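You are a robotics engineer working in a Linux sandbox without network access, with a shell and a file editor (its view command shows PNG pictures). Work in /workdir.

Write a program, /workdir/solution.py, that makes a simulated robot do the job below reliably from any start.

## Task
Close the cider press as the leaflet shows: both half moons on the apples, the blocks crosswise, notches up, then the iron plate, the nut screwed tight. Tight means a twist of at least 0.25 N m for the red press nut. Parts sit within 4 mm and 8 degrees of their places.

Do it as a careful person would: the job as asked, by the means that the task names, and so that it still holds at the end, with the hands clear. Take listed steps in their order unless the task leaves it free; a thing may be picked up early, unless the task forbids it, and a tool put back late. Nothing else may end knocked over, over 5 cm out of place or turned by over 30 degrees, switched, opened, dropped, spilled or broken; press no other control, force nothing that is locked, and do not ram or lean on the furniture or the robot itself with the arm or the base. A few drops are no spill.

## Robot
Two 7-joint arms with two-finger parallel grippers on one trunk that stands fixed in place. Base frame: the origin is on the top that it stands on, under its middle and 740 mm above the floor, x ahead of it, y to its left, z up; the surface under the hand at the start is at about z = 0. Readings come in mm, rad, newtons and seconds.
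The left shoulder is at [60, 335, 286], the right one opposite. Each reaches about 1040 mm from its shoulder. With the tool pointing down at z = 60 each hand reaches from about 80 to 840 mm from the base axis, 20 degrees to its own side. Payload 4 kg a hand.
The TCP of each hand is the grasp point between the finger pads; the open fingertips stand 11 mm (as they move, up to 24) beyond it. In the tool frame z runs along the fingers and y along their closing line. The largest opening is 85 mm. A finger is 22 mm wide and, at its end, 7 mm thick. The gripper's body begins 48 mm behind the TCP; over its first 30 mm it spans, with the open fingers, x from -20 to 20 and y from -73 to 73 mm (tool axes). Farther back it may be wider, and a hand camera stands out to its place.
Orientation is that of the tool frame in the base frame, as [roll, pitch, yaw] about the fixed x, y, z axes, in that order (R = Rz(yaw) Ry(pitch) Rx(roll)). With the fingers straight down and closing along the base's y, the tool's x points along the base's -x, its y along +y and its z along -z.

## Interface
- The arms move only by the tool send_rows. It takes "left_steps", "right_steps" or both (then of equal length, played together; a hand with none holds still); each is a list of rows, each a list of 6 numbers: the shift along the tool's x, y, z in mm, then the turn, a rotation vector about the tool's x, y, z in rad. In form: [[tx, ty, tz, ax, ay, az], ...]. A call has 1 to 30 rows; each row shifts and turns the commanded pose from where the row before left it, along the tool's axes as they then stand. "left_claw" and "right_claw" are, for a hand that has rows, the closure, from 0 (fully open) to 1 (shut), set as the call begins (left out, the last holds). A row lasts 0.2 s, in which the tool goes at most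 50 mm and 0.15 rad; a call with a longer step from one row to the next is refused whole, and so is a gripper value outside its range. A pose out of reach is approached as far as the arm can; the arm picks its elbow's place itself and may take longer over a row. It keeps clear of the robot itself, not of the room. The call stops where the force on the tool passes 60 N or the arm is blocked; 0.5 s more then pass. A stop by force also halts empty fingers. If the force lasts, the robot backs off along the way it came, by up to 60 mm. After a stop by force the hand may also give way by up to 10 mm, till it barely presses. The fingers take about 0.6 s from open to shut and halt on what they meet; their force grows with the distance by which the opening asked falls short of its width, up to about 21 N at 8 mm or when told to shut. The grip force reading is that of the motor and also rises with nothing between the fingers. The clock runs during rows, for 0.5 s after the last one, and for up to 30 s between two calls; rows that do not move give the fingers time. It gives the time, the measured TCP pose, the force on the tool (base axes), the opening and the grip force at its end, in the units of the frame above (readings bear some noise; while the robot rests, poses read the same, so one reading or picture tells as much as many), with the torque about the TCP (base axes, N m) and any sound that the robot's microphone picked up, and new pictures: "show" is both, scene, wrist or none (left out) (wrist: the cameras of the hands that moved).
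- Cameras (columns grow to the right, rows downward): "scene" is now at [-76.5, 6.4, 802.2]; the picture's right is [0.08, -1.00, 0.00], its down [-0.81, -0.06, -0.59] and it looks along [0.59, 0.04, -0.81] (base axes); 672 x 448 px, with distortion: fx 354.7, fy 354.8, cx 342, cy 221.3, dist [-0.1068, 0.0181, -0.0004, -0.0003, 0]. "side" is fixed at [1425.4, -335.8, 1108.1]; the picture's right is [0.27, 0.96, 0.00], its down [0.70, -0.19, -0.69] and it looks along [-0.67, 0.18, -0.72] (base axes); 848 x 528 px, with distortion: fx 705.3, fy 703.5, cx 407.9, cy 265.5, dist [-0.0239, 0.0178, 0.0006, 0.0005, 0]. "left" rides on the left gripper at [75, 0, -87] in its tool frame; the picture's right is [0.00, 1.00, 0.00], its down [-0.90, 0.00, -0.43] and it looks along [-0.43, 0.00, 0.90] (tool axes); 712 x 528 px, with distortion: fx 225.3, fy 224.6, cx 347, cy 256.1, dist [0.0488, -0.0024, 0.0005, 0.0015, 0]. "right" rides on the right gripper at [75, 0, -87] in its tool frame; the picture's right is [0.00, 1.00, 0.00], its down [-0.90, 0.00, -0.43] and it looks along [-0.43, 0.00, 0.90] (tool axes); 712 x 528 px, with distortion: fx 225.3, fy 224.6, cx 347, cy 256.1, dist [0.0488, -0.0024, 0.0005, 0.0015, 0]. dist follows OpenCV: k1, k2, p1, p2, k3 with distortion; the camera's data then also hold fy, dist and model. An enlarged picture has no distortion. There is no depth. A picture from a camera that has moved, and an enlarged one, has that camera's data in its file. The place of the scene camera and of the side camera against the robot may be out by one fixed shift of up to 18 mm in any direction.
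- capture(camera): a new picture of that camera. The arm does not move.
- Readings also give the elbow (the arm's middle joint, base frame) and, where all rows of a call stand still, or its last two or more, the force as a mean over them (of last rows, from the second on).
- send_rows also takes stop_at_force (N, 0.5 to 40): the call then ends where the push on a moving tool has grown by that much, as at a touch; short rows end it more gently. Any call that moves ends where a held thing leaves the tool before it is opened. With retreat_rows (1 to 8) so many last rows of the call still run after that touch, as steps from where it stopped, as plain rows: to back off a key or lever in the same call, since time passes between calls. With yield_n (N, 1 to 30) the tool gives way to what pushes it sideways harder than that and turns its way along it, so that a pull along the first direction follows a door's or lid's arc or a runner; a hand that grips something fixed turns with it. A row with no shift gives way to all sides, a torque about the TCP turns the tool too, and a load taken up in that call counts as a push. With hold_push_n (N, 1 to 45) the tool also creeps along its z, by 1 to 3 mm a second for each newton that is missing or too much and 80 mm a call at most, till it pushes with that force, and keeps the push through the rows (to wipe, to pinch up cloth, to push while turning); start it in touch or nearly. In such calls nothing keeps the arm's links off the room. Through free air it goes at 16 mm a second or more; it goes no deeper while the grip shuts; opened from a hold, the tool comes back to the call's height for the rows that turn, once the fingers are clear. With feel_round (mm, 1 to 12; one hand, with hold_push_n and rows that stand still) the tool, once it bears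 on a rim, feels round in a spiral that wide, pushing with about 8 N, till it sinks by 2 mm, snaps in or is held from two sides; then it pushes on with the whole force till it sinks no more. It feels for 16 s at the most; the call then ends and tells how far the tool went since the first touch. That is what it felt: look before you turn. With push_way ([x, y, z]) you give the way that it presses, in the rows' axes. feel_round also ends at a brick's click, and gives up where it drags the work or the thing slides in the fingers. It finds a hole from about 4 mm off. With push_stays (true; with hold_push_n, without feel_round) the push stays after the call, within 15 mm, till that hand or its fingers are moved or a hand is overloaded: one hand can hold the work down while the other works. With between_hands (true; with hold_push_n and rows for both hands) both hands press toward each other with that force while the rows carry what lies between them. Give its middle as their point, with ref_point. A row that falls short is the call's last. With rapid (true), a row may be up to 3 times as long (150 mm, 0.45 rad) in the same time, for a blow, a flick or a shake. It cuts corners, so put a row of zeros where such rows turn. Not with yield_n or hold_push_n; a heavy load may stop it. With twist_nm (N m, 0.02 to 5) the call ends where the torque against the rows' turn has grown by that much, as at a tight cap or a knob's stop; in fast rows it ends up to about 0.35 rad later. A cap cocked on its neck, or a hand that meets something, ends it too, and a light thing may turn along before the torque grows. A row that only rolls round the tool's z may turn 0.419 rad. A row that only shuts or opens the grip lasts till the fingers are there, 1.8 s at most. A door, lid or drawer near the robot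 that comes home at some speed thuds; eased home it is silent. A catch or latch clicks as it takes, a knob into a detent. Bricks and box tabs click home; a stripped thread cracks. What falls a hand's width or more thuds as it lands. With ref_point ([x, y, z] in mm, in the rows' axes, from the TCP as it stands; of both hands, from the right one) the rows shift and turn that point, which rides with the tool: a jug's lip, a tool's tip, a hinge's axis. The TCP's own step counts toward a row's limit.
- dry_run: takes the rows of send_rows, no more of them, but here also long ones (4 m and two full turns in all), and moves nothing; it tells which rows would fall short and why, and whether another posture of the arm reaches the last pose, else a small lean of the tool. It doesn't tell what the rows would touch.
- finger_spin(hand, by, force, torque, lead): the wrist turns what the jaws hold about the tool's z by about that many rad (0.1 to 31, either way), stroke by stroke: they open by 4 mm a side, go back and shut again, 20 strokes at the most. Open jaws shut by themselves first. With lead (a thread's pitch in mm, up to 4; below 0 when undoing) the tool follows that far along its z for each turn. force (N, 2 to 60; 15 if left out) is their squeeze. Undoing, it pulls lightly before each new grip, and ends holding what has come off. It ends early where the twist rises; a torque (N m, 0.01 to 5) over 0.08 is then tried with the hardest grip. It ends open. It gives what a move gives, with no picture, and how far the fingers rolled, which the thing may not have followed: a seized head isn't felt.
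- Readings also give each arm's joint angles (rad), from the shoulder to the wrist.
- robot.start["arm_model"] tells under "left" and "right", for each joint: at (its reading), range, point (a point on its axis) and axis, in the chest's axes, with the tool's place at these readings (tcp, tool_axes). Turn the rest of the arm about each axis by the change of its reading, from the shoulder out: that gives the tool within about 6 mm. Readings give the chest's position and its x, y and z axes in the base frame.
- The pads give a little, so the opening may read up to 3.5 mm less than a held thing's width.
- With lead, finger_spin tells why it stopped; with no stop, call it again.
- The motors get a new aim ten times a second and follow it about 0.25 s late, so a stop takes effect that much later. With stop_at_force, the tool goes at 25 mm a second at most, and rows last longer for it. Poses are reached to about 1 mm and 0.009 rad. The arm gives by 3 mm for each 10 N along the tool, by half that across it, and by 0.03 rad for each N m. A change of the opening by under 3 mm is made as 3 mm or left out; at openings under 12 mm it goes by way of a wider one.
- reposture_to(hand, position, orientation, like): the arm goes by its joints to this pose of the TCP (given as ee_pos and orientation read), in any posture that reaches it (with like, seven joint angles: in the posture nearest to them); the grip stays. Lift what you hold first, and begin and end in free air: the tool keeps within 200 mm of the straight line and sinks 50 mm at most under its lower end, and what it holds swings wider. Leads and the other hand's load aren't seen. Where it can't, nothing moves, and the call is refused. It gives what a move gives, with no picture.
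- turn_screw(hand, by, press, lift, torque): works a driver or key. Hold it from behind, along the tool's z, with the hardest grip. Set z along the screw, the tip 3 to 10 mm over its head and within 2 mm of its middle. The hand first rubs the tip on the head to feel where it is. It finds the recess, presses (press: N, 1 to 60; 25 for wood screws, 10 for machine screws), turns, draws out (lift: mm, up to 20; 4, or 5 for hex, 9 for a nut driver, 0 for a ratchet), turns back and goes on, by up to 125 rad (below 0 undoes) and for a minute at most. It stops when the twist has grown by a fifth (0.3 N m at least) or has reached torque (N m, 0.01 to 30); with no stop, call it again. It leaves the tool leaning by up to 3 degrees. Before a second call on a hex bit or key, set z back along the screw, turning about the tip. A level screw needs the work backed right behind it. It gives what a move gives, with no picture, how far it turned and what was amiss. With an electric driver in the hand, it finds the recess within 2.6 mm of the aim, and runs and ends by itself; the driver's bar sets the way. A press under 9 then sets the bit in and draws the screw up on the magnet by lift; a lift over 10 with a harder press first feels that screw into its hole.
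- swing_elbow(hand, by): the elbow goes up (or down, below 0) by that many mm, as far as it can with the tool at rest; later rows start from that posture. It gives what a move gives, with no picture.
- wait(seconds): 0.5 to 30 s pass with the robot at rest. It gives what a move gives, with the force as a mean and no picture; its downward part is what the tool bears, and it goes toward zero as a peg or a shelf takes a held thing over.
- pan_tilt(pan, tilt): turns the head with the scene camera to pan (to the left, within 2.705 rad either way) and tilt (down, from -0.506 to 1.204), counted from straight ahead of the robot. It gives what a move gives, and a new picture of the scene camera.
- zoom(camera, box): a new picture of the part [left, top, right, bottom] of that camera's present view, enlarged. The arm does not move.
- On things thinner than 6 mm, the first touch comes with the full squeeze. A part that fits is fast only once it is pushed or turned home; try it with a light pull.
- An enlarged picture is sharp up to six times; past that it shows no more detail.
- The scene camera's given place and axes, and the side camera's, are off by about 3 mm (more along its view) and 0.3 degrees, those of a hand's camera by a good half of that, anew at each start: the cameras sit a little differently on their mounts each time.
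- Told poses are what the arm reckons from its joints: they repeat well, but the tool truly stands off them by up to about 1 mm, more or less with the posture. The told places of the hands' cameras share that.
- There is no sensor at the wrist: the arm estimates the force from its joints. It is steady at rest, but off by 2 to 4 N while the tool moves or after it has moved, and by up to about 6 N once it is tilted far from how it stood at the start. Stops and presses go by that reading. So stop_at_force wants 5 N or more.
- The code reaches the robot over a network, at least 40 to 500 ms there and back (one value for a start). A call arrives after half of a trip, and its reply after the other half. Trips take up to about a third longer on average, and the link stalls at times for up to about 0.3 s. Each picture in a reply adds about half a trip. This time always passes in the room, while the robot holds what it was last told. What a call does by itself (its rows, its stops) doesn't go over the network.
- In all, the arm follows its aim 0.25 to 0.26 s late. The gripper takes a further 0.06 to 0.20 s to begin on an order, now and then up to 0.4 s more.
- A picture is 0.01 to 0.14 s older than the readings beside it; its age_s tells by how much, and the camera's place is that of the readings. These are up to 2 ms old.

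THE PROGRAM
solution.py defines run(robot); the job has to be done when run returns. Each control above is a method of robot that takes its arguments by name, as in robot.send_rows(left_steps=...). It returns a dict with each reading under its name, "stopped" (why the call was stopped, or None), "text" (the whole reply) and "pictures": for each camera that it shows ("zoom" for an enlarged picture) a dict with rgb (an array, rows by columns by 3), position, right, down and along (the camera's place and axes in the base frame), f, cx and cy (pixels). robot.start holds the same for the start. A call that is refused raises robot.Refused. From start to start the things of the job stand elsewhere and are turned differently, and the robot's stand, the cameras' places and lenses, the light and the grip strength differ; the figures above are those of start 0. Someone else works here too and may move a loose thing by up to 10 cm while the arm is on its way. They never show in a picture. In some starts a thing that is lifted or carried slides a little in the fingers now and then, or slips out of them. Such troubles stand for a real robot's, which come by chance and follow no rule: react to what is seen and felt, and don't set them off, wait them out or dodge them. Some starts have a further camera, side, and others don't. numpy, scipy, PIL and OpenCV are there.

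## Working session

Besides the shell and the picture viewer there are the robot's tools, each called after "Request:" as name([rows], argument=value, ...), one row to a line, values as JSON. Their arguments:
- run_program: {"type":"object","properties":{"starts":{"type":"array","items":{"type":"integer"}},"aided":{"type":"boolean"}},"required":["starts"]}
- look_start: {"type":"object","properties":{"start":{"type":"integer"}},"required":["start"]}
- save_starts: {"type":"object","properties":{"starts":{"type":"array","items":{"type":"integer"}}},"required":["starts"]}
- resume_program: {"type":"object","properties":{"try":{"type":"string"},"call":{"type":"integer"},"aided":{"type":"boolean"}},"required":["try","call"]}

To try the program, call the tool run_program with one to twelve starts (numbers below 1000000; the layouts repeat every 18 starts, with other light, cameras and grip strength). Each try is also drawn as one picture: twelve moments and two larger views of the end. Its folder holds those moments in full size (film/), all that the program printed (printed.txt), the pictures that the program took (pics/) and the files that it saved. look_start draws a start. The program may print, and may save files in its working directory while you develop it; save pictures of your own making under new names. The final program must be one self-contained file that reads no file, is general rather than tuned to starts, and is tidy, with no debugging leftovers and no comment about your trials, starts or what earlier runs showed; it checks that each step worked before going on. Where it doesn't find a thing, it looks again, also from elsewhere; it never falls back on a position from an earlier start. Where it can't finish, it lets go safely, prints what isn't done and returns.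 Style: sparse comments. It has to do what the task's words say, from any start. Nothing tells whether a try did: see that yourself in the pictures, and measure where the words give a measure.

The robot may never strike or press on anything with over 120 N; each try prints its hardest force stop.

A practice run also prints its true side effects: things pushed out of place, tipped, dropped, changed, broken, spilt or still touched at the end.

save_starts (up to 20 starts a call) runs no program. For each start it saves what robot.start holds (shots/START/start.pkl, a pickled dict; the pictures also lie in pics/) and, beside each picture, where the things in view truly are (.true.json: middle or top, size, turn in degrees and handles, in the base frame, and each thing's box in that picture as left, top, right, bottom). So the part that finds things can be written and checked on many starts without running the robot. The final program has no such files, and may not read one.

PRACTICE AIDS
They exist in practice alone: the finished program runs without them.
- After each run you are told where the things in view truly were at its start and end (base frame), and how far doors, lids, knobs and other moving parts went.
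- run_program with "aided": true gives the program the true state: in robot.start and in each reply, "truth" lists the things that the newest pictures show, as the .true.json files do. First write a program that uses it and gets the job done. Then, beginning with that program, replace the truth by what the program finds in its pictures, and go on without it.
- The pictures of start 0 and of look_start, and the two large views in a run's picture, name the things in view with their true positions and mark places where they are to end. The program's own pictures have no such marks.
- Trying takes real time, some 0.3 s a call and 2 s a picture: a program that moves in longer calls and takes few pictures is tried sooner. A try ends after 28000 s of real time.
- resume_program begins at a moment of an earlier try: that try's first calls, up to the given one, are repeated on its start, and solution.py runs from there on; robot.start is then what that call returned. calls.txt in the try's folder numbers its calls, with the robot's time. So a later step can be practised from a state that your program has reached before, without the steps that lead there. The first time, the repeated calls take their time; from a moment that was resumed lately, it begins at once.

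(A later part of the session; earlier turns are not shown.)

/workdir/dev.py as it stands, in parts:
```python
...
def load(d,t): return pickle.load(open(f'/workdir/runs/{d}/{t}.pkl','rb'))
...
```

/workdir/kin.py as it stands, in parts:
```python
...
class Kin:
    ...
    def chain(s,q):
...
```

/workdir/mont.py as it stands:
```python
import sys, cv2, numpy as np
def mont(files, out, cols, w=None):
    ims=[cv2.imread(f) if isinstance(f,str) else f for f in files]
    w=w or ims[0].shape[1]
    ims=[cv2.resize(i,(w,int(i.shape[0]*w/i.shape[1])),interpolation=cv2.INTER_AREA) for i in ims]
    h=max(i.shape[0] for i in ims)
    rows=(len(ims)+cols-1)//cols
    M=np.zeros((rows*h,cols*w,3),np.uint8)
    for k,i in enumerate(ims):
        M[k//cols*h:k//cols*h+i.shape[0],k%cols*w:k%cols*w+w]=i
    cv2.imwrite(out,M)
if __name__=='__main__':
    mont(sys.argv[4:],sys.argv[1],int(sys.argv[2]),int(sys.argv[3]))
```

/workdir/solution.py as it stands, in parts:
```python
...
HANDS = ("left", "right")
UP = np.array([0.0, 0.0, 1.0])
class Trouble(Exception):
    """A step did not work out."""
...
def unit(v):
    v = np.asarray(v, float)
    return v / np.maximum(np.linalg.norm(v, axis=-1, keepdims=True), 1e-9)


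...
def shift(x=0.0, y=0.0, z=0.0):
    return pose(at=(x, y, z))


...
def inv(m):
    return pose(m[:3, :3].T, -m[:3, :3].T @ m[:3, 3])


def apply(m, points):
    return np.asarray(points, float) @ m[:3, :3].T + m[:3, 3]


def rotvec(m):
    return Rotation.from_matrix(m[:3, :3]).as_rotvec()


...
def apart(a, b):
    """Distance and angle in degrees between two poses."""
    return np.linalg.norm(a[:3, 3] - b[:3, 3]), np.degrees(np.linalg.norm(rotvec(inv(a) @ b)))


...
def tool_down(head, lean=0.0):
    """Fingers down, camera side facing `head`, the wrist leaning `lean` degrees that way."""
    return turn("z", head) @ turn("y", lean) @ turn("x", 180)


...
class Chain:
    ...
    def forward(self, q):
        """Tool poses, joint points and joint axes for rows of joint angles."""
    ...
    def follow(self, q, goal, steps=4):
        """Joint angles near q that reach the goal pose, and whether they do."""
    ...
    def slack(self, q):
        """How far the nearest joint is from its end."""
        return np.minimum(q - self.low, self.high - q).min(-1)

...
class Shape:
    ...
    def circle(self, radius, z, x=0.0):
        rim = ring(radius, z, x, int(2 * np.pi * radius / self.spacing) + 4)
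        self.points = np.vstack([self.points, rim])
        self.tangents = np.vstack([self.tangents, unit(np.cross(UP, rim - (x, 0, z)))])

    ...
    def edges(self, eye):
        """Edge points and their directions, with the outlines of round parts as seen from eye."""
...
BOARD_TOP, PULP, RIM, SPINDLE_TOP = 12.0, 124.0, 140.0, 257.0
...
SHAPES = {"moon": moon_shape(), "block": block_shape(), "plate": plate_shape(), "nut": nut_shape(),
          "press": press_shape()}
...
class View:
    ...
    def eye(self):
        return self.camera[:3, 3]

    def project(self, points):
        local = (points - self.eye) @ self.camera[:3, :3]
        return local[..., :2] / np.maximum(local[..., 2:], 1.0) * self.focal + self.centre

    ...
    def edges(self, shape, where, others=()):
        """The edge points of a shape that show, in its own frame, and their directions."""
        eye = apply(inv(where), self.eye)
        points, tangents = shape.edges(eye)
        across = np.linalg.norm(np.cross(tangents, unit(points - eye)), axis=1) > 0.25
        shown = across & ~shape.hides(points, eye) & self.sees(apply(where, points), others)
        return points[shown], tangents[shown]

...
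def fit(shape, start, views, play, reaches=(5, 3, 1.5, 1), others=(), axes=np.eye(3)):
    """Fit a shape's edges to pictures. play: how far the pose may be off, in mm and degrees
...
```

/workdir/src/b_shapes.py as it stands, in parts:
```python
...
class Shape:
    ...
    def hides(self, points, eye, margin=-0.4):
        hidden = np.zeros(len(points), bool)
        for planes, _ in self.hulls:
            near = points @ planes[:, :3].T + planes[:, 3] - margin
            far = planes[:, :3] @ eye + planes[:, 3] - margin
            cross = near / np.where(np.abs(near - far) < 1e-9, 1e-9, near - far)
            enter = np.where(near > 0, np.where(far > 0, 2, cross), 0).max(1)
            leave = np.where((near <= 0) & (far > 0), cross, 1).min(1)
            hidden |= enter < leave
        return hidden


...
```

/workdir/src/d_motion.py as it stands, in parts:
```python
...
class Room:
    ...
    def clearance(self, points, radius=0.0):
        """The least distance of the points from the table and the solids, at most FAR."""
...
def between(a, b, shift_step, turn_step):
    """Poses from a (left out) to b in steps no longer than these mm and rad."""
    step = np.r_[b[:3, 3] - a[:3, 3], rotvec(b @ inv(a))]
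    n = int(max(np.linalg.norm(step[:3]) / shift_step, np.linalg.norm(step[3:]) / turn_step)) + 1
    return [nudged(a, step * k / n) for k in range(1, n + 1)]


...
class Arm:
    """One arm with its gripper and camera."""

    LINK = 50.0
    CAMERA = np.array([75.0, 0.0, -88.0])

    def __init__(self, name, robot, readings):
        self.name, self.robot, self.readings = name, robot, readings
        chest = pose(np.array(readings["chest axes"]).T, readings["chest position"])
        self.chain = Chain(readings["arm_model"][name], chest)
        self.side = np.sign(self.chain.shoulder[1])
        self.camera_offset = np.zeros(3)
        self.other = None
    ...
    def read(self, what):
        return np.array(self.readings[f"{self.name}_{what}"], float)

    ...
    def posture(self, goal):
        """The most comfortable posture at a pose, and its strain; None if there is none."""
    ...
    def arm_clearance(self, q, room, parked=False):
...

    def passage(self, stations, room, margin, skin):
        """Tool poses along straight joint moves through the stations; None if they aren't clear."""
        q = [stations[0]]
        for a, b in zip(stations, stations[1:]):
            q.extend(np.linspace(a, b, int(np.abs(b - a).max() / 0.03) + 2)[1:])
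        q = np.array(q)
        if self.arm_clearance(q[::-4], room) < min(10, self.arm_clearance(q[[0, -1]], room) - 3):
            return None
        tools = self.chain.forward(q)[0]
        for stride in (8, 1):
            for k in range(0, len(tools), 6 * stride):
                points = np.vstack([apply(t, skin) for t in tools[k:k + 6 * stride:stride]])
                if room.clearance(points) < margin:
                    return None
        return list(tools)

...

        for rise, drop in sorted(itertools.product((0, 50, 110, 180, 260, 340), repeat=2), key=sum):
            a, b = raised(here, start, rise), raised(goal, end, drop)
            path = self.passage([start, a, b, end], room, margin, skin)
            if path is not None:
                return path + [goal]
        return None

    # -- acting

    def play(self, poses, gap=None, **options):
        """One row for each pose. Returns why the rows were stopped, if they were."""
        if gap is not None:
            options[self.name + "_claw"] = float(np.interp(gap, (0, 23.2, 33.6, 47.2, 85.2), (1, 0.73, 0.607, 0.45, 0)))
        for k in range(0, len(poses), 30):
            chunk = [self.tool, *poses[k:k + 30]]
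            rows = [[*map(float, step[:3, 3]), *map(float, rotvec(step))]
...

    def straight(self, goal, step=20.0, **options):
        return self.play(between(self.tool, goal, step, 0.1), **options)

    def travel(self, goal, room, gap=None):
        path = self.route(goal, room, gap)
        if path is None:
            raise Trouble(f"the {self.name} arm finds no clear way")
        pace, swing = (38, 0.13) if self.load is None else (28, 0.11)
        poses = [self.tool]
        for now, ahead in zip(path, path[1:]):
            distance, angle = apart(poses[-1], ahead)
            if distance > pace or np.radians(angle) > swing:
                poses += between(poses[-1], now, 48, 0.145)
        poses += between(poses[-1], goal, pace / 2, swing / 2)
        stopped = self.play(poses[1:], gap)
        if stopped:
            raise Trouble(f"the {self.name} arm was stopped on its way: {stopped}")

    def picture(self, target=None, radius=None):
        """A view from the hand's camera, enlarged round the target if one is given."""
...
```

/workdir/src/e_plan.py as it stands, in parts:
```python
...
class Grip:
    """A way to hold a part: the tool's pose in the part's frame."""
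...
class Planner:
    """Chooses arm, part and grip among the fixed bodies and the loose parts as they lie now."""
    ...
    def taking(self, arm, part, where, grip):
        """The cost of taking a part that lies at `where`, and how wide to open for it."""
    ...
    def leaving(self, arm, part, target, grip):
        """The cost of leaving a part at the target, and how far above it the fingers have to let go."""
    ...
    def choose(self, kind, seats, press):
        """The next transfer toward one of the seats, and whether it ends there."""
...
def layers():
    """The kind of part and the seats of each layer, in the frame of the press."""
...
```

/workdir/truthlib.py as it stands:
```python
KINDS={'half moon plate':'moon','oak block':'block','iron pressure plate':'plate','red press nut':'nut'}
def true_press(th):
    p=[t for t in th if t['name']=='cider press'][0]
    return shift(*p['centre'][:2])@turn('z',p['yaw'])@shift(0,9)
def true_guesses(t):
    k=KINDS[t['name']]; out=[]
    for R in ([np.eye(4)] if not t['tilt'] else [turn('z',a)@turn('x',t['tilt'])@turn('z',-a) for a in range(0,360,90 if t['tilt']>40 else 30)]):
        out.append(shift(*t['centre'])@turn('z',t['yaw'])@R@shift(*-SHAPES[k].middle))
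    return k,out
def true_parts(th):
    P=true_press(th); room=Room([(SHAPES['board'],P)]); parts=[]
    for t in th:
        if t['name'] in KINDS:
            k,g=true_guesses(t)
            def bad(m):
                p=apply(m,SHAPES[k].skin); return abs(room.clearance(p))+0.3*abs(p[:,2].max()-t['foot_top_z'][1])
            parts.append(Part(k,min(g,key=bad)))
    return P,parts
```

```bash
cd /workdir && python3 - <<'E'
s=open('src/d_motion.py').read()
a=s.index("    def straight("); b=s.index("    def travel(")
s=s[:a]+'''    def straight(self, goal, step=15.0, **options):
        return self.play(between(self.tool, goal, step, 0.08) + [goal], **options)

    def settle(self, goal):
        """Go to a pose nearby and take out what the arm misses it by."""
        for _ in range(3):
            stopped = self.straight(goal)
            distance, angle = apart(self.tool, goal)
            if stopped or (distance < 0.5 and angle < 0.35):
                return stopped
        return None

    def set_gap(self, gap):
        self.play([self.tool] * 3, gap)

'''+s[b:]
s=s.replace("stopped = self.play(poses[1:], gap)","stopped = self.play(poses[1:] + [goal], gap)")
open('src/d_motion.py','w').write(s)
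E
cat > src/g_job.py <<'E'
# ---------------------------------------------------------------- the job

class Job:
    def __init__(self, robot):
        readings = dict(robot.start)
        self.robot = robot
        self.arms = [Arm(name, robot, readings) for name in HANDS]
        self.arms[0].other, self.arms[1].other = self.arms[::-1]
        self.press = None
        self.loose, self.stack = [], []

    def fixed(self):
        return [(SHAPES[k], self.press) for k in ("press", "board", "leaflet")] + [p.body for p in self.stack]

    def planner(self):
        return Planner(self.arms, self.fixed(), self.loose)

    def room(self, without=None):
        return self.planner().room(without)

    def bodies(self, without=None):
        return [(SHAPES["press"], self.press)] + [p.body for p in self.stack + self.loose if p is not without]

    def park(self, arm):
        if not arm.parked:
            arm.travel(shift(400, arm.side * 560, 400) @ tool_down(0), self.room())
            arm.parked = True

    def use(self, arm):
        self.park(arm.other)
        arm.parked = False

    # -- looking

    def press_in(self, view, others=()):
        """The press as this picture places it."""
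        seen, share = fit(SHAPES["press"], self.press, [view], (2, 2, 1.5, 0.1, 0.1, 0.6), (3, 2, 1.2, 1),
                          [p.body for p in self.stack] + list(others))
        log('  press', share, inv(self.press) @ seen)
        return seen if share > 0.3 else self.press

    def locate(self, arm, part):
        """Measure a part from close by."""
        view = arm.picture(part.middle, 85)
        where, share = fit(part.shape, part.where, [view], (5, 5, 2, 3, 3, 5), (7, 4, 2.5, 1.5, 1), self.bodies(part))
        log('  locate', share, inv(part.where) @ where); shot(view, [(part.shape, where)], 'locate')
        if share < 0.4:
            raise Trouble(f"the {part.kind} is not where it was")
        part.where = where

    def inspect_hold(self, arm, part, grip, view):
        """The grip as the picture shows it."""
        tool = arm.tool
        where, share = fit(part.shape, tool @ inv(grip.tool), [view], (4, 1, 4, 2, 8, 2), (7, 4, 2.5, 1.5, 1),
                           axes=tool[:3, :3])
        log('  hold', share, inv(tool) @ where @ grip.tool, 'gap', arm.gap)
        if share < 0.35:
            raise Trouble(f"the {part.kind} does not sit in the fingers as expected")
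        part.where = where
        arm.load = part.shape, inv(tool) @ where
        return Grip(part.kind, inv(where) @ tool, grip.width)

    # -- handling

    def take(self, plan):
        arm, part, grip = plan.arm, plan.part, plan.grip
        self.use(arm)
        arm.travel(part.where @ grip.tool @ shift(z=-BACK), self.room(), plan.opening)
        self.locate(arm, part)
        cost, opening = self.planner().taking(arm, part, part.where, grip)
        if opening is None or not np.isfinite(cost):
            raise Trouble(f"the {part.kind} needs another grip")
        tool = part.where @ grip.tool
        stopped = (arm.straight(tool @ shift(z=-BACK), gap=opening) or arm.settle(tool @ shift(z=-32))
                   or arm.straight(tool, 5, stop_at_force=10))
        log('  at', stopped, inv(tool) @ arm.tool, arm.read('contact_force'))
        if not stopped:
            arm.set_gap(0)
        log('  shut', arm.gap, arm.read('grip_force'), arm.read('contact_force'))
        if stopped or not -4.5 < arm.gap - grip.width < 1.5:
            arm.set_gap(opening)
            arm.straight(arm.tool @ shift(z=-BACK))
            raise Trouble(f"the fingers did not get the {part.kind}")
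        arm.load = part.shape, inv(grip.tool)
        stopped = arm.straight(shift(z=40) @ tool, 10)
        if stopped:
            raise Trouble(f"the {part.kind} did not come up: {stopped}")
        view = arm.picture(apply(arm.tool @ inv(grip.tool), part.shape.middle), 75)
        grip = self.inspect_hold(arm, part, grip, view); shot(view, [part.body], 'hold')
        return grip

    def approach(self, part, target, grip):
        """Where the part waits to be measured, and where it starts its way down."""
        local = apply(inv(self.press) @ target, part.shape.middle)
        if np.hypot(*local[:2]) > 100:
            return (shift(z=30) @ target,) * 2
        if part.kind in ("plate", "nut"):
            return (shift(z=SPINDLE_TOP + 14 - target[2, 3]) @ target,) * 2
        outward = unit((apply(target, part.shape.middle) - self.press[:3, 3]) * (1, 1, 0))
        high = shift(z=32) @ target
        return shift(*10 * outward) @ high, high

    def set_down(self, arm, part, grip, target):
        waiting, high = self.approach(part, target, grip)
        arm.travel(waiting @ grip.tool, self.room(part))
        on_press = np.linalg.norm((target - self.press)[:2, 3]) < 100
        held = apply(arm.tool @ arm.load[1], part.shape.middle)
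        view = arm.picture([held, apply(self.press, RIM * UP)] if on_press else held, 85)
        grip = self.inspect_hold(arm, part, grip, view)
        error = self.press_in(view, [part.body]) @ inv(self.press) if on_press else np.eye(4)
        shot(view, [part.body, (SHAPES['press'], error @ self.press)], 'hover')
        cost, drop = self.planner().leaving(arm, part, target, grip)
        log('  leave', cost, drop)
        if not np.isfinite(cost):
            raise Trouble(f"the {part.kind} has slid too far in the fingers")
        goal = shift(z=drop) @ error @ target @ grip.tool
        stopped = arm.settle(error @ high @ grip.tool)
        f0 = arm.read('contact_force')
        stopped = stopped or arm.straight(goal, 4, stop_at_force=8)
        log('  down', stopped, inv(goal) @ arm.tool, f0, arm.read('contact_force'))
        if stopped and arm.tool[2, 3] > goal[2, 3] + 2.5:
            arm.straight(error @ high @ grip.tool)
            raise Trouble(f"the {part.kind} met something on its way down")
        arm.set_gap(grip.width + 8)
        arm.load, part.where = None, target
        arm.straight(arm.tool @ shift(z=-25), 8)
        arm.straight(shift(z=45) @ arm.tool, gap=grip.width + 24)

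    def confirm(self, arm, part, target):
        """Measure a part that was put on the press. Returns whether it lies on its seat."""
        view = arm.picture([part.middle, apply(self.press, RIM * UP)], 85)
        seen = self.press_in(view, [part.body])
        error = seen @ inv(self.press)
        where, share = fit(part.shape, error @ target, [view], (3, 3, 2, 2, 2, 3), (5, 3, 1.5, 1),
                           [(shape, error @ at) for shape, at in self.bodies(part)])
        shot(view, [(part.shape, where), (SHAPES['press'], seen)], 'placed')
        part.where = inv(error) @ where
        log('  PLACED', share, inv(target) @ part.where)
        return True

    def place(self, kind, seats):
        """Bring one part of this kind onto one of the seats. Returns that seat."""
        while True:
            plan, direct = self.planner().choose(kind, seats, self.press)
            log(kind, plan.arm.name, direct, 'cost', plan.cost, 'area', plan.grip.area, plan.part.middle)
            grip = self.take(plan)
            self.set_down(plan.arm, plan.part, grip, plan.target)
            if direct and self.confirm(plan.arm, plan.part, plan.target):
                self.loose.remove(plan.part)
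                self.stack.append(plan.part)
                return min(seats, key=lambda seat: np.linalg.norm(apply(seat, plan.part.shape.middle) - plan.part.middle))


E
cat > devlog.py <<'E'
import pickle
np.set_printoptions(precision=2,suppress=True,linewidth=200)
_n=[0]; _clock=[None]
def log(*a):
    out=[]
    for x in a:
        if isinstance(x,np.ndarray) and x.shape==(4,4): out.append('<%.1f %.1f %.1f | %.1f %.1f %.1f>'%(*x[:3,3],*np.degrees(rotvec(x))))
        elif isinstance(x,(float,np.floating)): out.append('%.2f'%x)
        else: out.append(str(x))
    with open('log.txt','a') as f: f.write(('%.0f '%_clock[0]['time_s'] if _clock[0] else '')+' '.join(out)+'\n')
def shot(v,items,tag,keep=True):
    _n[0]+=1; name='s%03d_%s'%(_n[0],tag)
    im=v.rgb[...,::-1].copy()
    for k,(shape,where) in enumerate(items):
        p,t=v.edges(shape,where,[b for b in items if b[1] is not where])
        for u in v.project(apply(where,p)): cv2.circle(im,(int(u[0]*16),int(u[1]*16)),14,((0,255,0),(255,255,0),(255,0,255))[k%3],-1,cv2.LINE_AA,4)
    cv2.putText(im,name,(5,18),0,.6,(255,255,255),2)
    cv2.imwrite(name+'.jpg',im)
    if keep:
        pickle.dump(dict(jpg=cv2.imencode('.jpg',v.rgb,[1,96])[1],position=v.eye,right=v.camera[:3,0],down=v.camera[:3,1],along=v.camera[:3,2],f=v.focal[0],fy=v.focal[1],cx=v.centre[0],cy=v.centre[1],
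          screens=[(getattr(s,'gap',None),w) for s,w in v.screens],items=[([k for k in SHAPES if SHAPES[k] is s][0],w) for s,w in items]),open(name+'.pkl','wb'))
_hs=hand
def hand(gap):
    s=_hs(gap); s.gap=gap; return s
E
cat > aided.py <<'E'
def run(robot):
    job=Job(robot); _clock[0]=job.arms[0].readings
    th={}
    job.press,job.loose=true_parts(robot.start['truth'])
    log('parts',[p.kind for p in job.loose])
    for kind,seats in layers()[:5]:
        seats=[job.press@s for s in seats]
        while seats:
            seat=job.place(kind,seats); seats=[s for s in seats if s is not seat]
    for a in job.arms: job.park(a)
E
cat src/[a-y]_*.py devlog.py truthlib.py aided.py > solution.py
```

```text
(no output)
```

Request:
run_program(starts=[9], aided=true)

```text
start 9: the program crashed; ended at 16 s after 5 calls; force stops 0; side effects: none; picture: runs/007_start9/film.png
truly, at the start (base frame, mm): cider press middle [484.0, 220.0, 135.0], turned 90.0 degrees; half moon plate middle [644.0, 325.0, 28.0], turned 90.0 degrees; half moon plate middle [647.0, 498.0, 28.0], turned -86.0 degrees; oak block middle [657.0, 103.0, 24.0], turned -116.0 degrees; oak block middle [480.0, 7.0, 24.0], turned 86.0 degrees; oak block middle [560.0, 65.0, 24.0], turned 90.0 degrees; oak block middle [670.0, -69.0, 24.0], turned 90.0 degrees; oak block middle [670.0, 20.0, 24.0], turned 174.0 degrees; oak block middle [557.0, -86.0, 24.0], turned 70.0 degrees; iron pressure plate middle [487.0, 389.0, 25.0], turned 89.0 degrees; red press nut middle [459.0, 531.0, 24.0], turned 40.0 degrees; leaflet middle [210.0, -54.0, 133.0], turned 89.0 degrees; press board middle [520.0, 220.0, 6.0], turned 90.0 degrees
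truly, at the end (base frame, mm): cider press middle [484.0, 220.0, 135.0], turned 90.0 degrees; half moon plate middle [644.0, 325.0, 28.0], turned 90.0 degrees; half moon plate middle [647.0, 498.0, 28.0], turned -86.0 degrees; oak block middle [657.0, 103.0, 24.0], turned -116.0 degrees; oak block middle [480.0, 7.0, 24.0], turned 86.0 degrees; oak block middle [560.0, 65.0, 24.0], turned 90.0 degrees; oak block middle [670.0, -69.0, 24.0], turned 90.0 degrees; oak block middle [670.0, 20.0, 24.0], turned 174.0 degrees; oak block middle [557.0, -86.0, 24.0], turned 70.0 degrees; iron pressure plate middle [487.0, 389.0, 25.0], turned 89.0 degrees; red press nut middle [459.0, 531.0, 24.0], turned 40.0 degrees; press board middle [520.0, 220.0, 6.0], turned 90.0 degrees
Traceback (most recent call last):
  File "solution.py", line 1188, in run
    seat=job.place(kind,seats); seats=[s for s in seats if s is not seat]
  File "solution.py", line 1130, in place
    grip = self.take(plan)
  File "solution.py", line 1053, in take
    self.locate(arm, part)
    ~~~~~~~~~~~^^^^^^^^^^^
  File "solution.py", line 1032, in locate
    raise Trouble(f"the {part.kind} is not where it was")
<run_path>.Trouble: the moon is not where it was
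```

```bash
cd /workdir && cat runs/007_start9/log.txt; ls runs/007_start9
```

```text
0 parts ['moon', 'moon', 'block', 'block', 'block', 'block', 'block', 'block', 'plate', 'nut']
0 moon left True cost 0.87 area 352 [644. 325.  28.]
16   locate 0.00 <0.0 0.0 0.0 | 0.0 0.0 0.0>
calls.txt
film
film.png
log.txt
pics
printed.txt
s001_locate.jpg
s001_locate.pkl
solution.py
```

View /workdir/runs/007_start9/s001_locate.jpg

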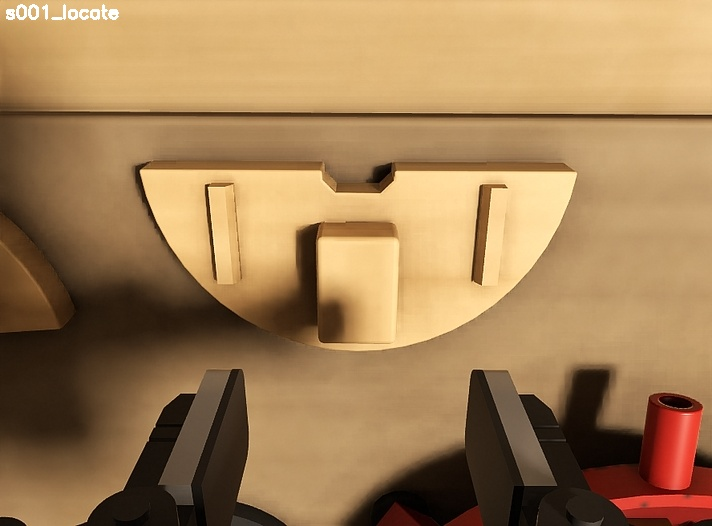

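```bash
cd /workdir && python3 - <<'E'
s=open('src/b_shapes.py').read()
s=s.replace('''            near = points @ planes[:, :3].T + planes[:, 3] - margin
            far = planes[:, :3] @ eye + planes[:, 3] - margin
''','''            far = planes[:, :3] @ eye + planes[:, 3] - margin
            if far.max() < 8:
                continue
            near = points @ planes[:, :3].T + planes[:, 3] - margin
''')
open('src/b_shapes.py','w').write(s)
E
cat src/[a-y]_*.py devlog.py truthlib.py aided.py > solution.py
```

```text
(no output)
```

Request:
run_program(starts=[9], aided=true)

```text
start 9: the program crashed; ended at 28 s after 13 calls; force stops 0; side effects: cp moon0 is still touched; picture: runs/008_start9/film.png
truly, at the start (base frame, mm): cider press middle [484.0, 220.0, 135.0], turned 90.0 degrees; half moon plate middle [644.0, 325.0, 28.0], turned 90.0 degrees; half moon plate middle [647.0, 498.0, 28.0], turned -86.0 degrees; oak block middle [657.0, 103.0, 24.0], turned -116.0 degrees; oak block middle [480.0, 7.0, 24.0], turned 86.0 degrees; oak block middle [560.0, 65.0, 24.0], turned 90.0 degrees; oak block middle [670.0, -69.0, 24.0], turned 90.0 degrees; oak block middle [670.0, 20.0, 24.0], turned 174.0 degrees; oak block middle [557.0, -86.0, 24.0], turned 70.0 degrees; iron pressure plate middle [487.0, 389.0, 25.0], turned 89.0 degrees; red press nut middle [459.0, 531.0, 24.0], turned 40.0 degrees; leaflet middle [210.0, -54.0, 133.0], turned 89.0 degrees; press board middle [520.0, 220.0, 6.0], turned 90.0 degrees
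truly, at the end (base frame, mm): cider press middle [484.0, 220.0, 135.0], turned 90.0 degrees; half moon plate middle [644.0, 324.0, 68.0], turned 90.0 degrees; half moon plate middle [647.0, 498.0, 28.0], turned -86.0 degrees; oak block middle [657.0, 103.0, 24.0], turned -116.0 degrees; oak block middle [480.0, 7.0, 24.0], turned 86.0 degrees; oak block middle [560.0, 65.0, 24.0], turned 90.0 degrees; oak block middle [670.0, -69.0, 24.0], turned 90.0 degrees; oak block middle [670.0, 20.0, 24.0], turned 174.0 degrees; oak block middle [557.0, -86.0, 24.0], turned 71.0 degrees; iron pressure plate middle [487.0, 389.0, 25.0], turned 89.0 degrees; red press nut middle [459.0, 531.0, 24.0], turned 40.0 degrees; press board middle [520.0, 220.0, 6.0], turned 90.0 degrees
Traceback (most recent call last):
  File "solution.py", line 1190, in run
    seat=job.place(kind,seats); seats=[s for s in seats if s is not seat]
  File "solution.py", line 1133, in place
    self.set_down(plan.arm, plan.part, grip, plan.target)
    ~~~~~~~~~~~~~^^^^^^^^^^^^^^^^^^^^^^^^^^^^^^^^^^^^^^^^
  File "solution.py", line 1091, in set_down
    arm.travel(waiting @ grip.tool, self.room(part))
    ~~~~~~~~~~^^^^^^^^^^^^^^^^^^^^^^^^^^^^^^^^^^^^^^
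  File "solution.py", line 719, in travel
    raise Trouble(f"the {self.name} arm finds no clear way")
<run_path>.Trouble: the left arm finds no clear way
```

```bash
cd /workdir && cat $(ls -d runs/*|tail -1)/log.txt
```

```text
0 parts ['moon', 'moon', 'block', 'block', 'block', 'block', 'block', 'block', 'plate', 'nut']
0 moon left True cost 0.87 area 352 [644. 325.  28.]
16   locate 0.63 <-0.8 1.2 -0.3 | -0.3 0.3 -0.0>
24   at None <-0.4 0.1 0.2 | 0.3 -0.1 -0.3> [-0.8 -0.1  1.3]
26   shut 24.80 33.7 [-0.6  0.   1.3]
28   hold 0.59 <0.4 0.2 -0.1 | -0.7 -0.1 -0.1> gap 24.80
```

```bash
cd /workdir && python3 - <<'E'
s=open('src/d_motion.py').read()
a=s.index("    def passage("); b=s.index("    # -- acting")
s=s[:a]+'''    def passage(self, start, end, room, margin, skin):
        """Tool poses along a straight joint move; None if it isn't clear."""
        q = np.linspace(start, end, int(np.abs(end - start).max() / 0.03) + 2)
        if self.arm_clearance(q[::-3], room) < min(10, self.arm_clearance(q[[0, -1]], room) - 3):
            return None
        tools = self.chain.forward(q)[0]
        for stride in (8, 1):
            for k in range(0, len(tools), 6 * stride):
                points = np.vstack([apply(t, skin) for t in tools[k:k + 6 * stride:stride]])
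                if room.clearance(points) < margin:
                    return None
        return list(tools)

    def climbs(self, tool, q, room, skin):
        """Ways from a pose up into free air, the shortest first: the tool poses and the last posture."""
        margin = min(10, room.clearance(apply(tool, skin)) - 3)
        inward = unit((self.chain.shoulder - tool[:3, 3]) * (1, 1, 0))
        ways, poses = [], [tool]
        for k in range(18):
            if k in (0, 1, 3, 5, 8, 12, 17) and room.clearance(apply(poses[-1], skin)) > self.MARGIN:
                ways.append((list(poses), q))
            for step in (UP, UP + 0.5 * inward, 0.4 * UP + inward, UP - 0.5 * inward, -tool[:3, 2]):
                higher = shift(*20 * step) @ poses[-1]
                up, there = self.chain.follow(q[None], higher, 6)
                if there[0] and self.chain.slack(up)[0] > 0.04 and room.clearance(apply(higher, skin)) > margin:
                    q = up[0]
                    poses.append(higher)
                    break
            else:
                break
        return ways

    def route(self, goal, room, gap=None):
        """Tool poses that lead to the goal clear of everything; None if no way is found."""
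        end, _ = self.posture(goal)
        if end is None:
            return None
        skin = self.skin() if gap is None else np.vstack([self.skin(), self.skin(gap)])
        ways = itertools.product(self.climbs(self.tool, self.joints, room, skin), self.climbs(goal, end, room, skin))
        for (up, a), (down, b) in sorted(ways, key=lambda way: len(way[0][0]) + len(way[1][0])):
            across = self.passage(a, b, room, self.MARGIN, skin)
            if across is not None:
                return up + across + down[::-1]
        return None

'''+s[b:]
s=s.replace("    LINK = 50.0\n","    LINK, MARGIN = 50.0, 20.0\n")
open('src/d_motion.py','w').write(s)
E
cat > mk <<'E'
#!/bin/bash
cd /workdir; cat src/[a-y]_*.py devlog.py truthlib.py ${1:-aided.py} > solution.py
E
chmod +x mk; ./mk
```

```text
(no output)
```

Request:
run_program(starts=[9], aided=true)

```text
start 9: the program ran to its end; ended at 374 s after 183 calls; force stops 0; side effects: none; picture: runs/009_start9/film.png
truly, at the start (base frame, mm): cider press middle [484.0, 220.0, 135.0], turned 90.0 degrees; half moon plate middle [644.0, 325.0, 28.0], turned 90.0 degrees; half moon plate middle [647.0, 498.0, 28.0], turned -86.0 degrees; oak block middle [657.0, 103.0, 24.0], turned -116.0 degrees; oak block middle [480.0, 7.0, 24.0], turned 86.0 degrees; oak block middle [560.0, 65.0, 24.0], turned 90.0 degrees; oak block middle [670.0, -69.0, 24.0], turned 90.0 degrees; oak block middle [670.0, 20.0, 24.0], turned 174.0 degrees; oak block middle [557.0, -86.0, 24.0], turned 70.0 degrees; iron pressure plate middle [487.0, 389.0, 25.0], turned 89.0 degrees; red press nut middle [459.0, 531.0, 24.0], turned 40.0 degrees; leaflet middle [210.0, -54.0, 133.0], turned 89.0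 degrees; press board middle [520.0, 220.0, 6.0], turned 90.0 degrees
truly, at the end (base frame, mm): cider press middle [484.0, 220.0, 135.0], turned 90.0 degrees; half moon plate middle [439.0, 219.0, 138.0], turned 90.0 degrees; half moon plate middle [511.0, 220.0, 138.0], turned -90.0 degrees; oak block middle [474.0, 245.0, 148.0], turned 0.0 degrees; oak block middle [501.0, 220.0, 168.0], turned 91.0 degrees; oak block middle [449.0, 219.0, 168.0], turned -90.0 degrees; oak block middle [475.0, 246.0, 188.0], turned -180.0 degrees; oak block middle [475.0, 194.0, 188.0], turned -180.0 degrees; oak block middle [475.0, 194.0, 148.0], turned -179.0 degrees; iron pressure plate middle [475.0, 219.0, 213.0], turned 90.0 degrees; red press nut middle [459.0, 531.0, 24.0], turned 40.0 degrees
```

```bash
cd /workdir && cat $(ls -d runs/*|tail -1)/log.txt
```

```text
0 parts ['moon', 'moon', 'block', 'block', 'block', 'block', 'block', 'block', 'plate', 'nut']
0 moon left True cost 0.87 area 352 [644. 325.  28.]
16   locate 0.63 <-0.5 1.2 -0.3 | -0.3 0.3 -0.0>
24   at None <-0.4 -0.0 -0.6 | -0.3 0.1 -0.0> [-0.5 -0.1  0.9]
26   shut 24.80 34.4 [-0.4 -0.2  1. ]
28   hold 0.59 <0.3 0.3 1.3 | -0.2 0.1 -0.2> gap 24.80
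37   hold 0.50 <0.5 -0.0 -0.8 | -0.1 -0.0 0.0> gap 24.80
37   press 0.68 <-0.8 1.0 -1.4 | -0.0 0.0 -0.0>
37   leave 0.15 0.50
42   down None <0.2 0.3 -0.4 | -0.1 -0.2 -0.0> [-1.2 -0.3 -0.4] [ 0.5 -0.3 -1.1]
47   press 0.69 <-0.9 0.9 -1.2 | -0.0 0.0 -0.0>
47   PLACED 0.63 <-1.1 0.2 -0.0 | 0.1 0.5 -0.1>
47 moon left True cost 1.45 area 352 [647. 498.  28.]
56   locate 0.62 <-0.0 -1.0 -0.2 | -0.6 -0.3 0.2>
64   at None <-0.2 -0.4 0.8 | 0.2 0.0 -0.0> [-1.1 -1.6  0.9]
65   shut 24.80 33.6 [-1.1 -0.2  0.6]
68   hold 0.60 <0.0 -0.1 0.0 | -0.5 0.9 -0.0> gap 24.80
85   hold 0.48 <-0.4 -0.1 0.2 | 0.3 0.8 0.1> gap 24.80
85   press 0.64 <0.1 1.4 -0.9 | -0.0 -0.0 0.0>
85   leave 0.47 0.50
90   down None <0.0 0.5 -0.5 | -0.2 -0.2 -0.2> [-0.3  1.1  1.2] [-0.6  0.5 -0.2]
95   press 0.70 <0.3 1.6 -1.4 | -0.0 0.0 -0.0>
95   PLACED 0.64 <-0.3 -0.1 -0.2 | -0.1 -0.1 0.2>
95 block left True cost 3.55 area 180 [657. 103.  24.]
111   locate 0.71 <0.8 -1.6 -0.7 | -0.0 -1.7 -0.5>
119   at None <0.3 -0.0 -0.5 | -0.1 0.0 -0.0> [ 0.3 -1.1  0.9]
121   shut 23.90 33.9 [ 0.1 -0.6  1.2]
123   hold 0.73 <-1.0 0.7 0.6 | 0.2 -0.2 -0.1> gap 23.90
132   hold 0.69 <-0.8 0.5 -0.7 | 0.2 -0.6 -0.1> gap 23.90
132   press 0.69 <-0.9 0.9 -0.9 | -0.0 -0.0 0.1>
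132   leave 1.65 5.50
138   down None <-0.6 0.8 0.0 | -0.2 0.2 -0.4> [-0.3  0.5  0.7] [-0.2 -0.8  0.3]
143   press 0.74 <-0.8 1.2 -1.1 | 0.0 0.0 0.0>
143   PLACED 0.70 <-1.2 -1.2 -0.2 | 0.1 -0.3 0.3>
143 block left True cost 3.70 area 180 [557. -86.  24.]
158   locate 0.73 <-0.4 1.6 -0.7 | -0.1 1.6 0.4>
166   at None <0.1 -0.0 -0.4 | -0.1 0.3 -0.3> [0.5 1.6 0.7]
168   shut 23.90 33.6 [0.7 1.3 0.6]
170   hold 0.74 <-0.5 0.7 1.4 | 0.2 -0.3 -0.1> gap 23.90
176   hold 0.71 <-0.7 0.4 -0.0 | 0.2 -0.4 0.1> gap 23.90
176   press 0.62 <-0.8 0.8 -1.1 | 0.0 0.0 -0.1>
176   leave 1.35 4.50
181   down None <-0.1 0.4 -0.7 | -0.2 0.2 -0.0> [-1.1  0.2 -0.6] [-0.9  0.   0.8]
186   press 0.68 <-0.8 0.8 -0.9 | 0.0 0.0 -0.0>
186   PLACED 0.69 <0.6 -0.3 -0.4 | 0.0 0.3 1.3>
186 block left True cost 1.35 area 332 [560.  65.  24.]
193   locate 0.70 <0.1 0.3 -0.7 | 0.1 -0.9 -0.0>
201   at None <-0.0 0.6 -0.4 | -0.1 0.2 -0.0> [-0.9 -0.3  0.9]
203   shut 23.90 34.1 [-0.8 -0.1  0.9]
204   hold 0.68 <0.2 -0.2 1.2 | -0.3 -0.0 -0.4> gap 23.90
214   hold 0.67 <1.2 0.7 -0.6 | 0.4 -0.0 0.2> gap 23.90
214   press 0.56 <-0.6 1.6 -0.8 | -0.0 -0.0 -0.0>
214   leave 0.15 0.50
221   down None <0.5 0.3 -0.4 | -0.3 0.1 -0.0> [-0.8  0.6 -0.4] [-1.6 -0.2  0.9]
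226   press 0.67 <-0.7 1.8 -1.2 | 0.0 -0.0 -0.1>
226   PLACED 0.69 <0.3 -0.4 -0.2 | -0.1 -0.4 -0.1>
226 block left True cost 1.35 area 332 [480.   7.  24.]
236   locate 0.72 <0.2 0.4 -0.8 | 0.0 -1.3 0.3>
244   at None <0.5 -0.3 0.7 | -0.3 -0.1 0.3> [-0.5 -0.3  0.4]
246   shut 23.90 33.5 [-1.9  0.1  1. ]
248   hold 0.71 <-0.8 -0.1 -0.1 | 0.1 -0.4 0.4> gap 23.90
256   hold 0.66 <0.0 -0.2 -0.2 | -0.1 0.2 0.0> gap 23.90
256   press 0.67 <-0.1 0.2 -1.0 | -0.0 -0.0 -0.1>
256   leave 0.15 0.50
263   down None <0.7 -0.6 -0.1 | -0.0 0.0 -0.1> [-1.   0.2  0.8] [-0.9  0.   1.9]
268   press 0.73 <-0.1 0.2 -1.1 | 0.0 -0.0 -0.1>
268   PLACED 0.67 <0.3 0.6 -0.4 | -0.0 -0.4 0.6>
268 block left True cost 1.35 area 332 [670.  20.  24.]
275   locate 0.73 <1.2 0.7 -0.7 | -0.1 1.5 -0.3>
280   at None <-0.2 -0.0 1.0 | 0.1 0.2 0.2> [-0.6 -0.2 -0.6]
282   shut 23.90 34.1 [-1.   0.   0.1]
284   hold 0.65 <0.9 0.9 -0.2 | 0.5 -0.5 0.3> gap 23.90
289   hold 0.67 <0.1 0.2 -0.0 | 0.0 -0.1 -0.1> gap 23.90
289   press 0.59 <-0.8 0.4 -0.6 | 0.0 0.0 -0.0>
289   leave 0.30 1.00
294   down None <-0.2 -0.3 0.0 | -0.1 0.1 -0.1> [-0.3  0.2 -0.8] [-0.1  1.4 -0.6]
299   press 0.60 <-0.9 0.7 -0.5 | 0.0 0.0 -0.1>
299   PLACED 0.72 <0.3 -0.1 -0.8 | -0.1 0.6 0.3>
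299 block left True cost 1.95 area 356 [670. -69.  24.]
304   locate 0.71 <-0.1 1.6 -0.9 | -0.2 1.3 -0.1>
312   at None <-0.1 0.7 0.3 | 0.2 -0.0 0.3> [-0.6  0.5  0.6]
314   shut 23.90 34.0 [-0.9 -0.1  0.1]
316   hold 0.68 <-0.1 0.1 0.2 | -0.0 0.3 -0.2> gap 23.90
323   hold 0.65 <-0.6 0.7 -0.0 | 0.4 -0.2 -0.0> gap 23.90
323   press 0.63 <-0.5 0.7 -0.6 | -0.0 -0.0 0.0>
323   leave 0.15 0.50
330   down None <-0.1 0.0 -0.6 | 0.1 -0.0 0.2> [-1.1  0.5  0.6] [-0.5  0.2  1.7]
334   press 0.70 <-0.9 0.9 -1.0 | 0.0 0.0 0.0>
334   PLACED 0.71 <0.2 0.2 -0.3 | 0.0 0.7 0.1>
334 plate left True cost 1.27 area 224 [487. 389.  25.]
339   locate 0.74 <-0.8 1.5 -0.9 | 0.0 0.2 -0.1>
347   at None <-0.1 -0.1 -0.6 | -0.3 0.1 0.1> [-0.9  0.   1.5]
348   shut 36.00 33.5 [-0.9 -0.6  0.9]
350   hold 0.73 <-0.4 0.9 0.5 | 0.1 -0.2 0.0> gap 36.00
356   hold 0.72 <0.3 0.4 -0.1 | -0.0 0.1 0.0> gap 36.00
356   press 0.65 <-1.0 1.3 -0.3 | -0.0 -0.0 -0.1>
356   leave 0.15 0.50
365   down None <0.4 0.1 0.3 | 0.2 -0.2 -0.2> [-0.5 -0.3 -4.7] [-0.4 -0.9 -3.9]
370   press 0.57 <-0.8 1.2 -0.5 | -0.0 -0.0 -0.1>
370   PLACED 0.71 <-0.6 -0.2 -1.1 | -0.1 0.2 -0.1>
```

```bash
cd /workdir/runs/009_start9 && ../../py mont.py tmp/a.png 4 480 $(ls $PWD/s00[348]*.jpg $PWD/s01[0126]*.jpg $PWD/s02[04]*.jpg $PWD/s03[256]*.jpg)
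```

```text
(no output)
```

View /workdir/tmp/a.png

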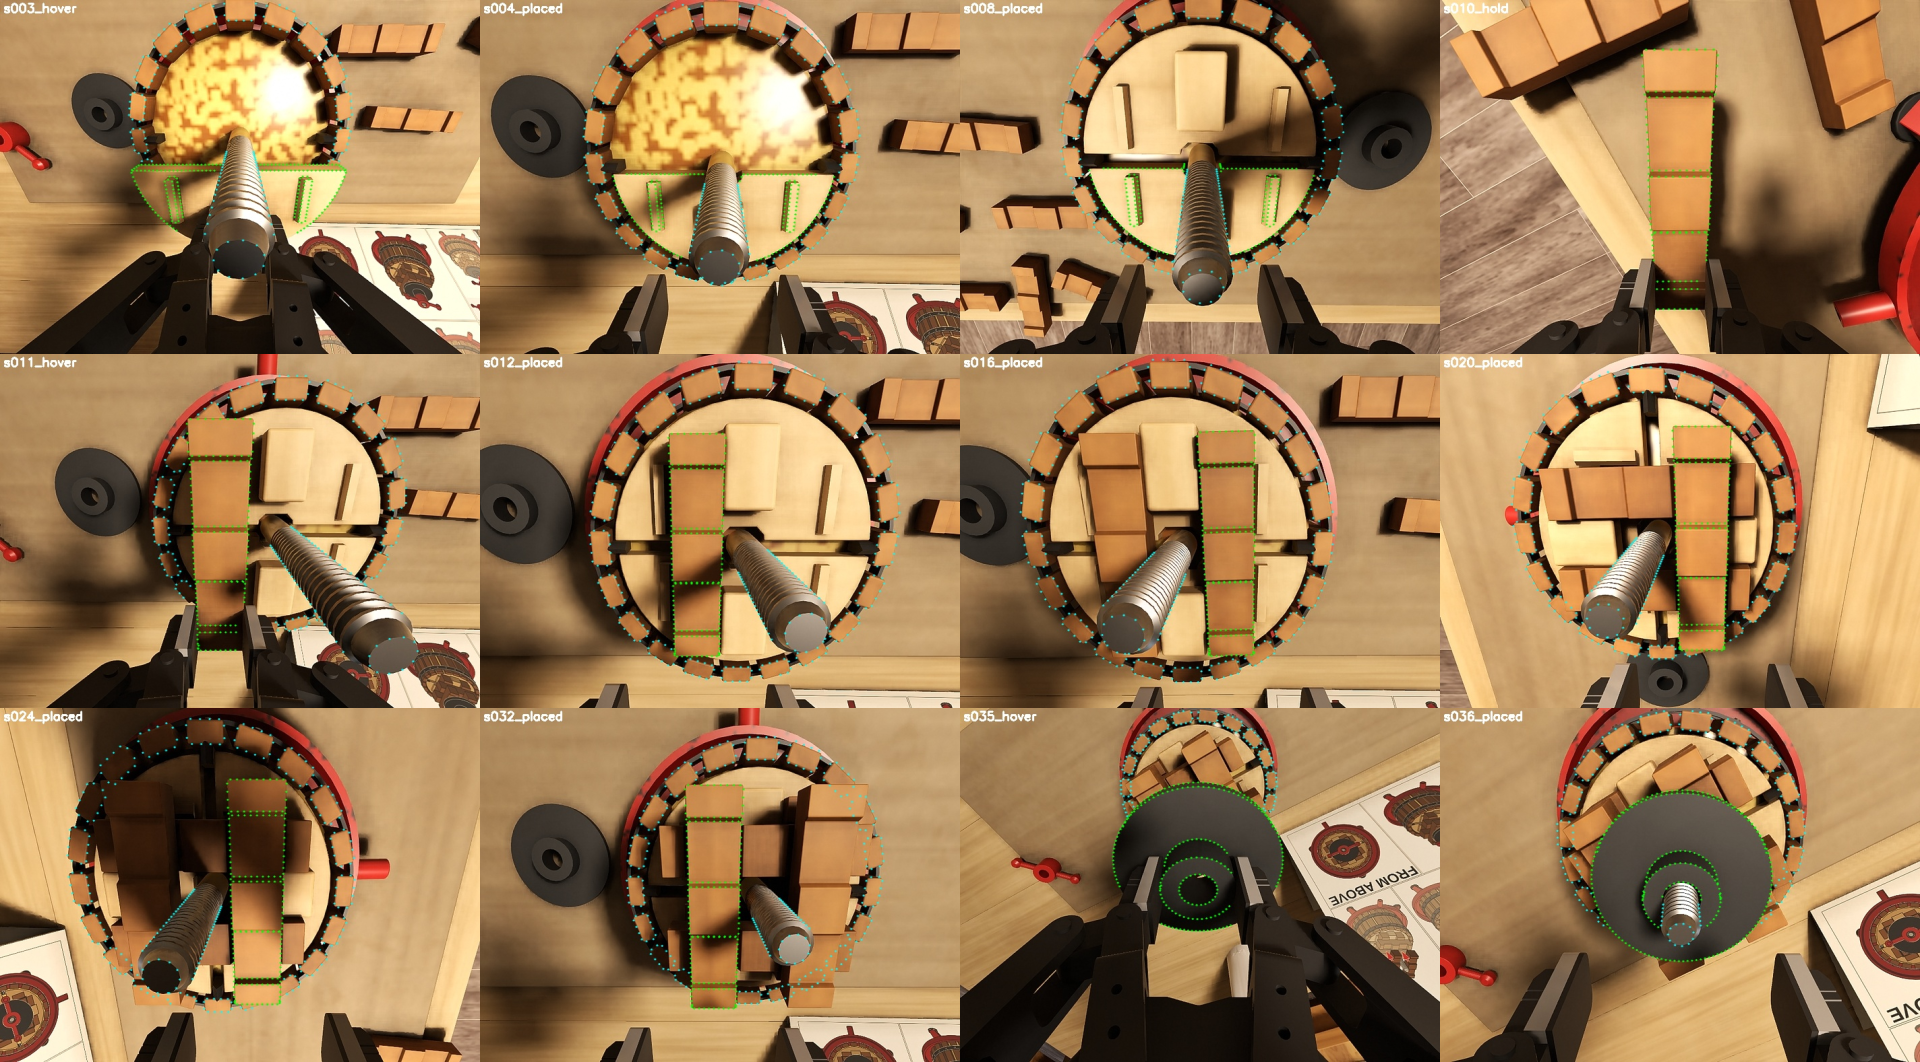

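```bash
cd /workdir && tail -5 runs/009_start9/calls.txt; cat > exp1.py <<'E'
def run(robot):
    rd=dict(robot.start)
    print([k for k in rd])
    job=Job(robot); _clock[0]=job.arms[0].readings
E
./mk exp1.py
```

```text
179 366.5 s send_rows
180 368.3 s send_rows
181 370.1 s send_rows
182 370.3 s zoom
183 374.0 s send_rows
```

Request:
resume_program(try="009_start9", call=183, aided=true)

```text
start 9: the program ran to its end; ended at 374 s after 0 calls; force stops 0; side effects: none; picture: runs/010_start9/film.png
truly, at the start (base frame, mm): cider press middle [484.0, 220.0, 135.0], turned 90.0 degrees; half moon plate middle [644.0, 325.0, 28.0], turned 90.0 degrees; half moon plate middle [647.0, 498.0, 28.0], turned -86.0 degrees; oak block middle [657.0, 103.0, 24.0], turned -116.0 degrees; oak block middle [480.0, 7.0, 24.0], turned 86.0 degrees; oak block middle [560.0, 65.0, 24.0], turned 90.0 degrees; oak block middle [670.0, -69.0, 24.0], turned 90.0 degrees; oak block middle [670.0, 20.0, 24.0], turned 174.0 degrees; oak block middle [557.0, -86.0, 24.0], turned 70.0 degrees; iron pressure plate middle [487.0, 389.0, 25.0], turned 89.0 degrees; red press nut middle [459.0, 531.0, 24.0], turned 40.0 degrees; leaflet middle [210.0, -54.0, 133.0], turned 89.0 degrees; press board middle [520.0, 220.0, 6.0], turned 90.0 degrees
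truly, at the end (base frame, mm): cider press middle [484.0, 220.0, 135.0], turned 90.0 degrees; half moon plate middle [439.0, 219.0, 138.0], turned 90.0 degrees; half moon plate middle [511.0, 220.0, 138.0], turned -90.0 degrees; oak block middle [474.0, 245.0, 148.0], turned 0.0 degrees; oak block middle [501.0, 220.0, 168.0], turned 91.0 degrees; oak block middle [449.0, 219.0, 168.0], turned -90.0 degrees; oak block middle [475.0, 246.0, 188.0], turned -180.0 degrees; oak block middle [475.0, 194.0, 188.0], turned -180.0 degrees; oak block middle [475.0, 194.0, 148.0], turned -179.0 degrees; iron pressure plate middle [475.0, 219.0, 213.0], turned 90.0 degrees; red press nut middle [459.0, 531.0, 24.0], turned 40.0 degrees
['stopped', 'text', 'time_s', 'left_ee_pos', 'left_orientation', 'left_contact_force', 'left_wrist_torque', 'left_finger_gap', 'left_grip_force', 'left_joint angles', 'left_elbow', 'right_ee_pos', 'right_orientation', 'right_contact_force', 'right_wrist_torque', 'right_finger_gap', 'right_grip_force', 'right_joint angles', 'right_elbow', "left joints allow a turn about the tool's z of", 'chest position', 'chest axes', 'head pan, tilt', 'truth', 'pictures', 'arm_model']
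```

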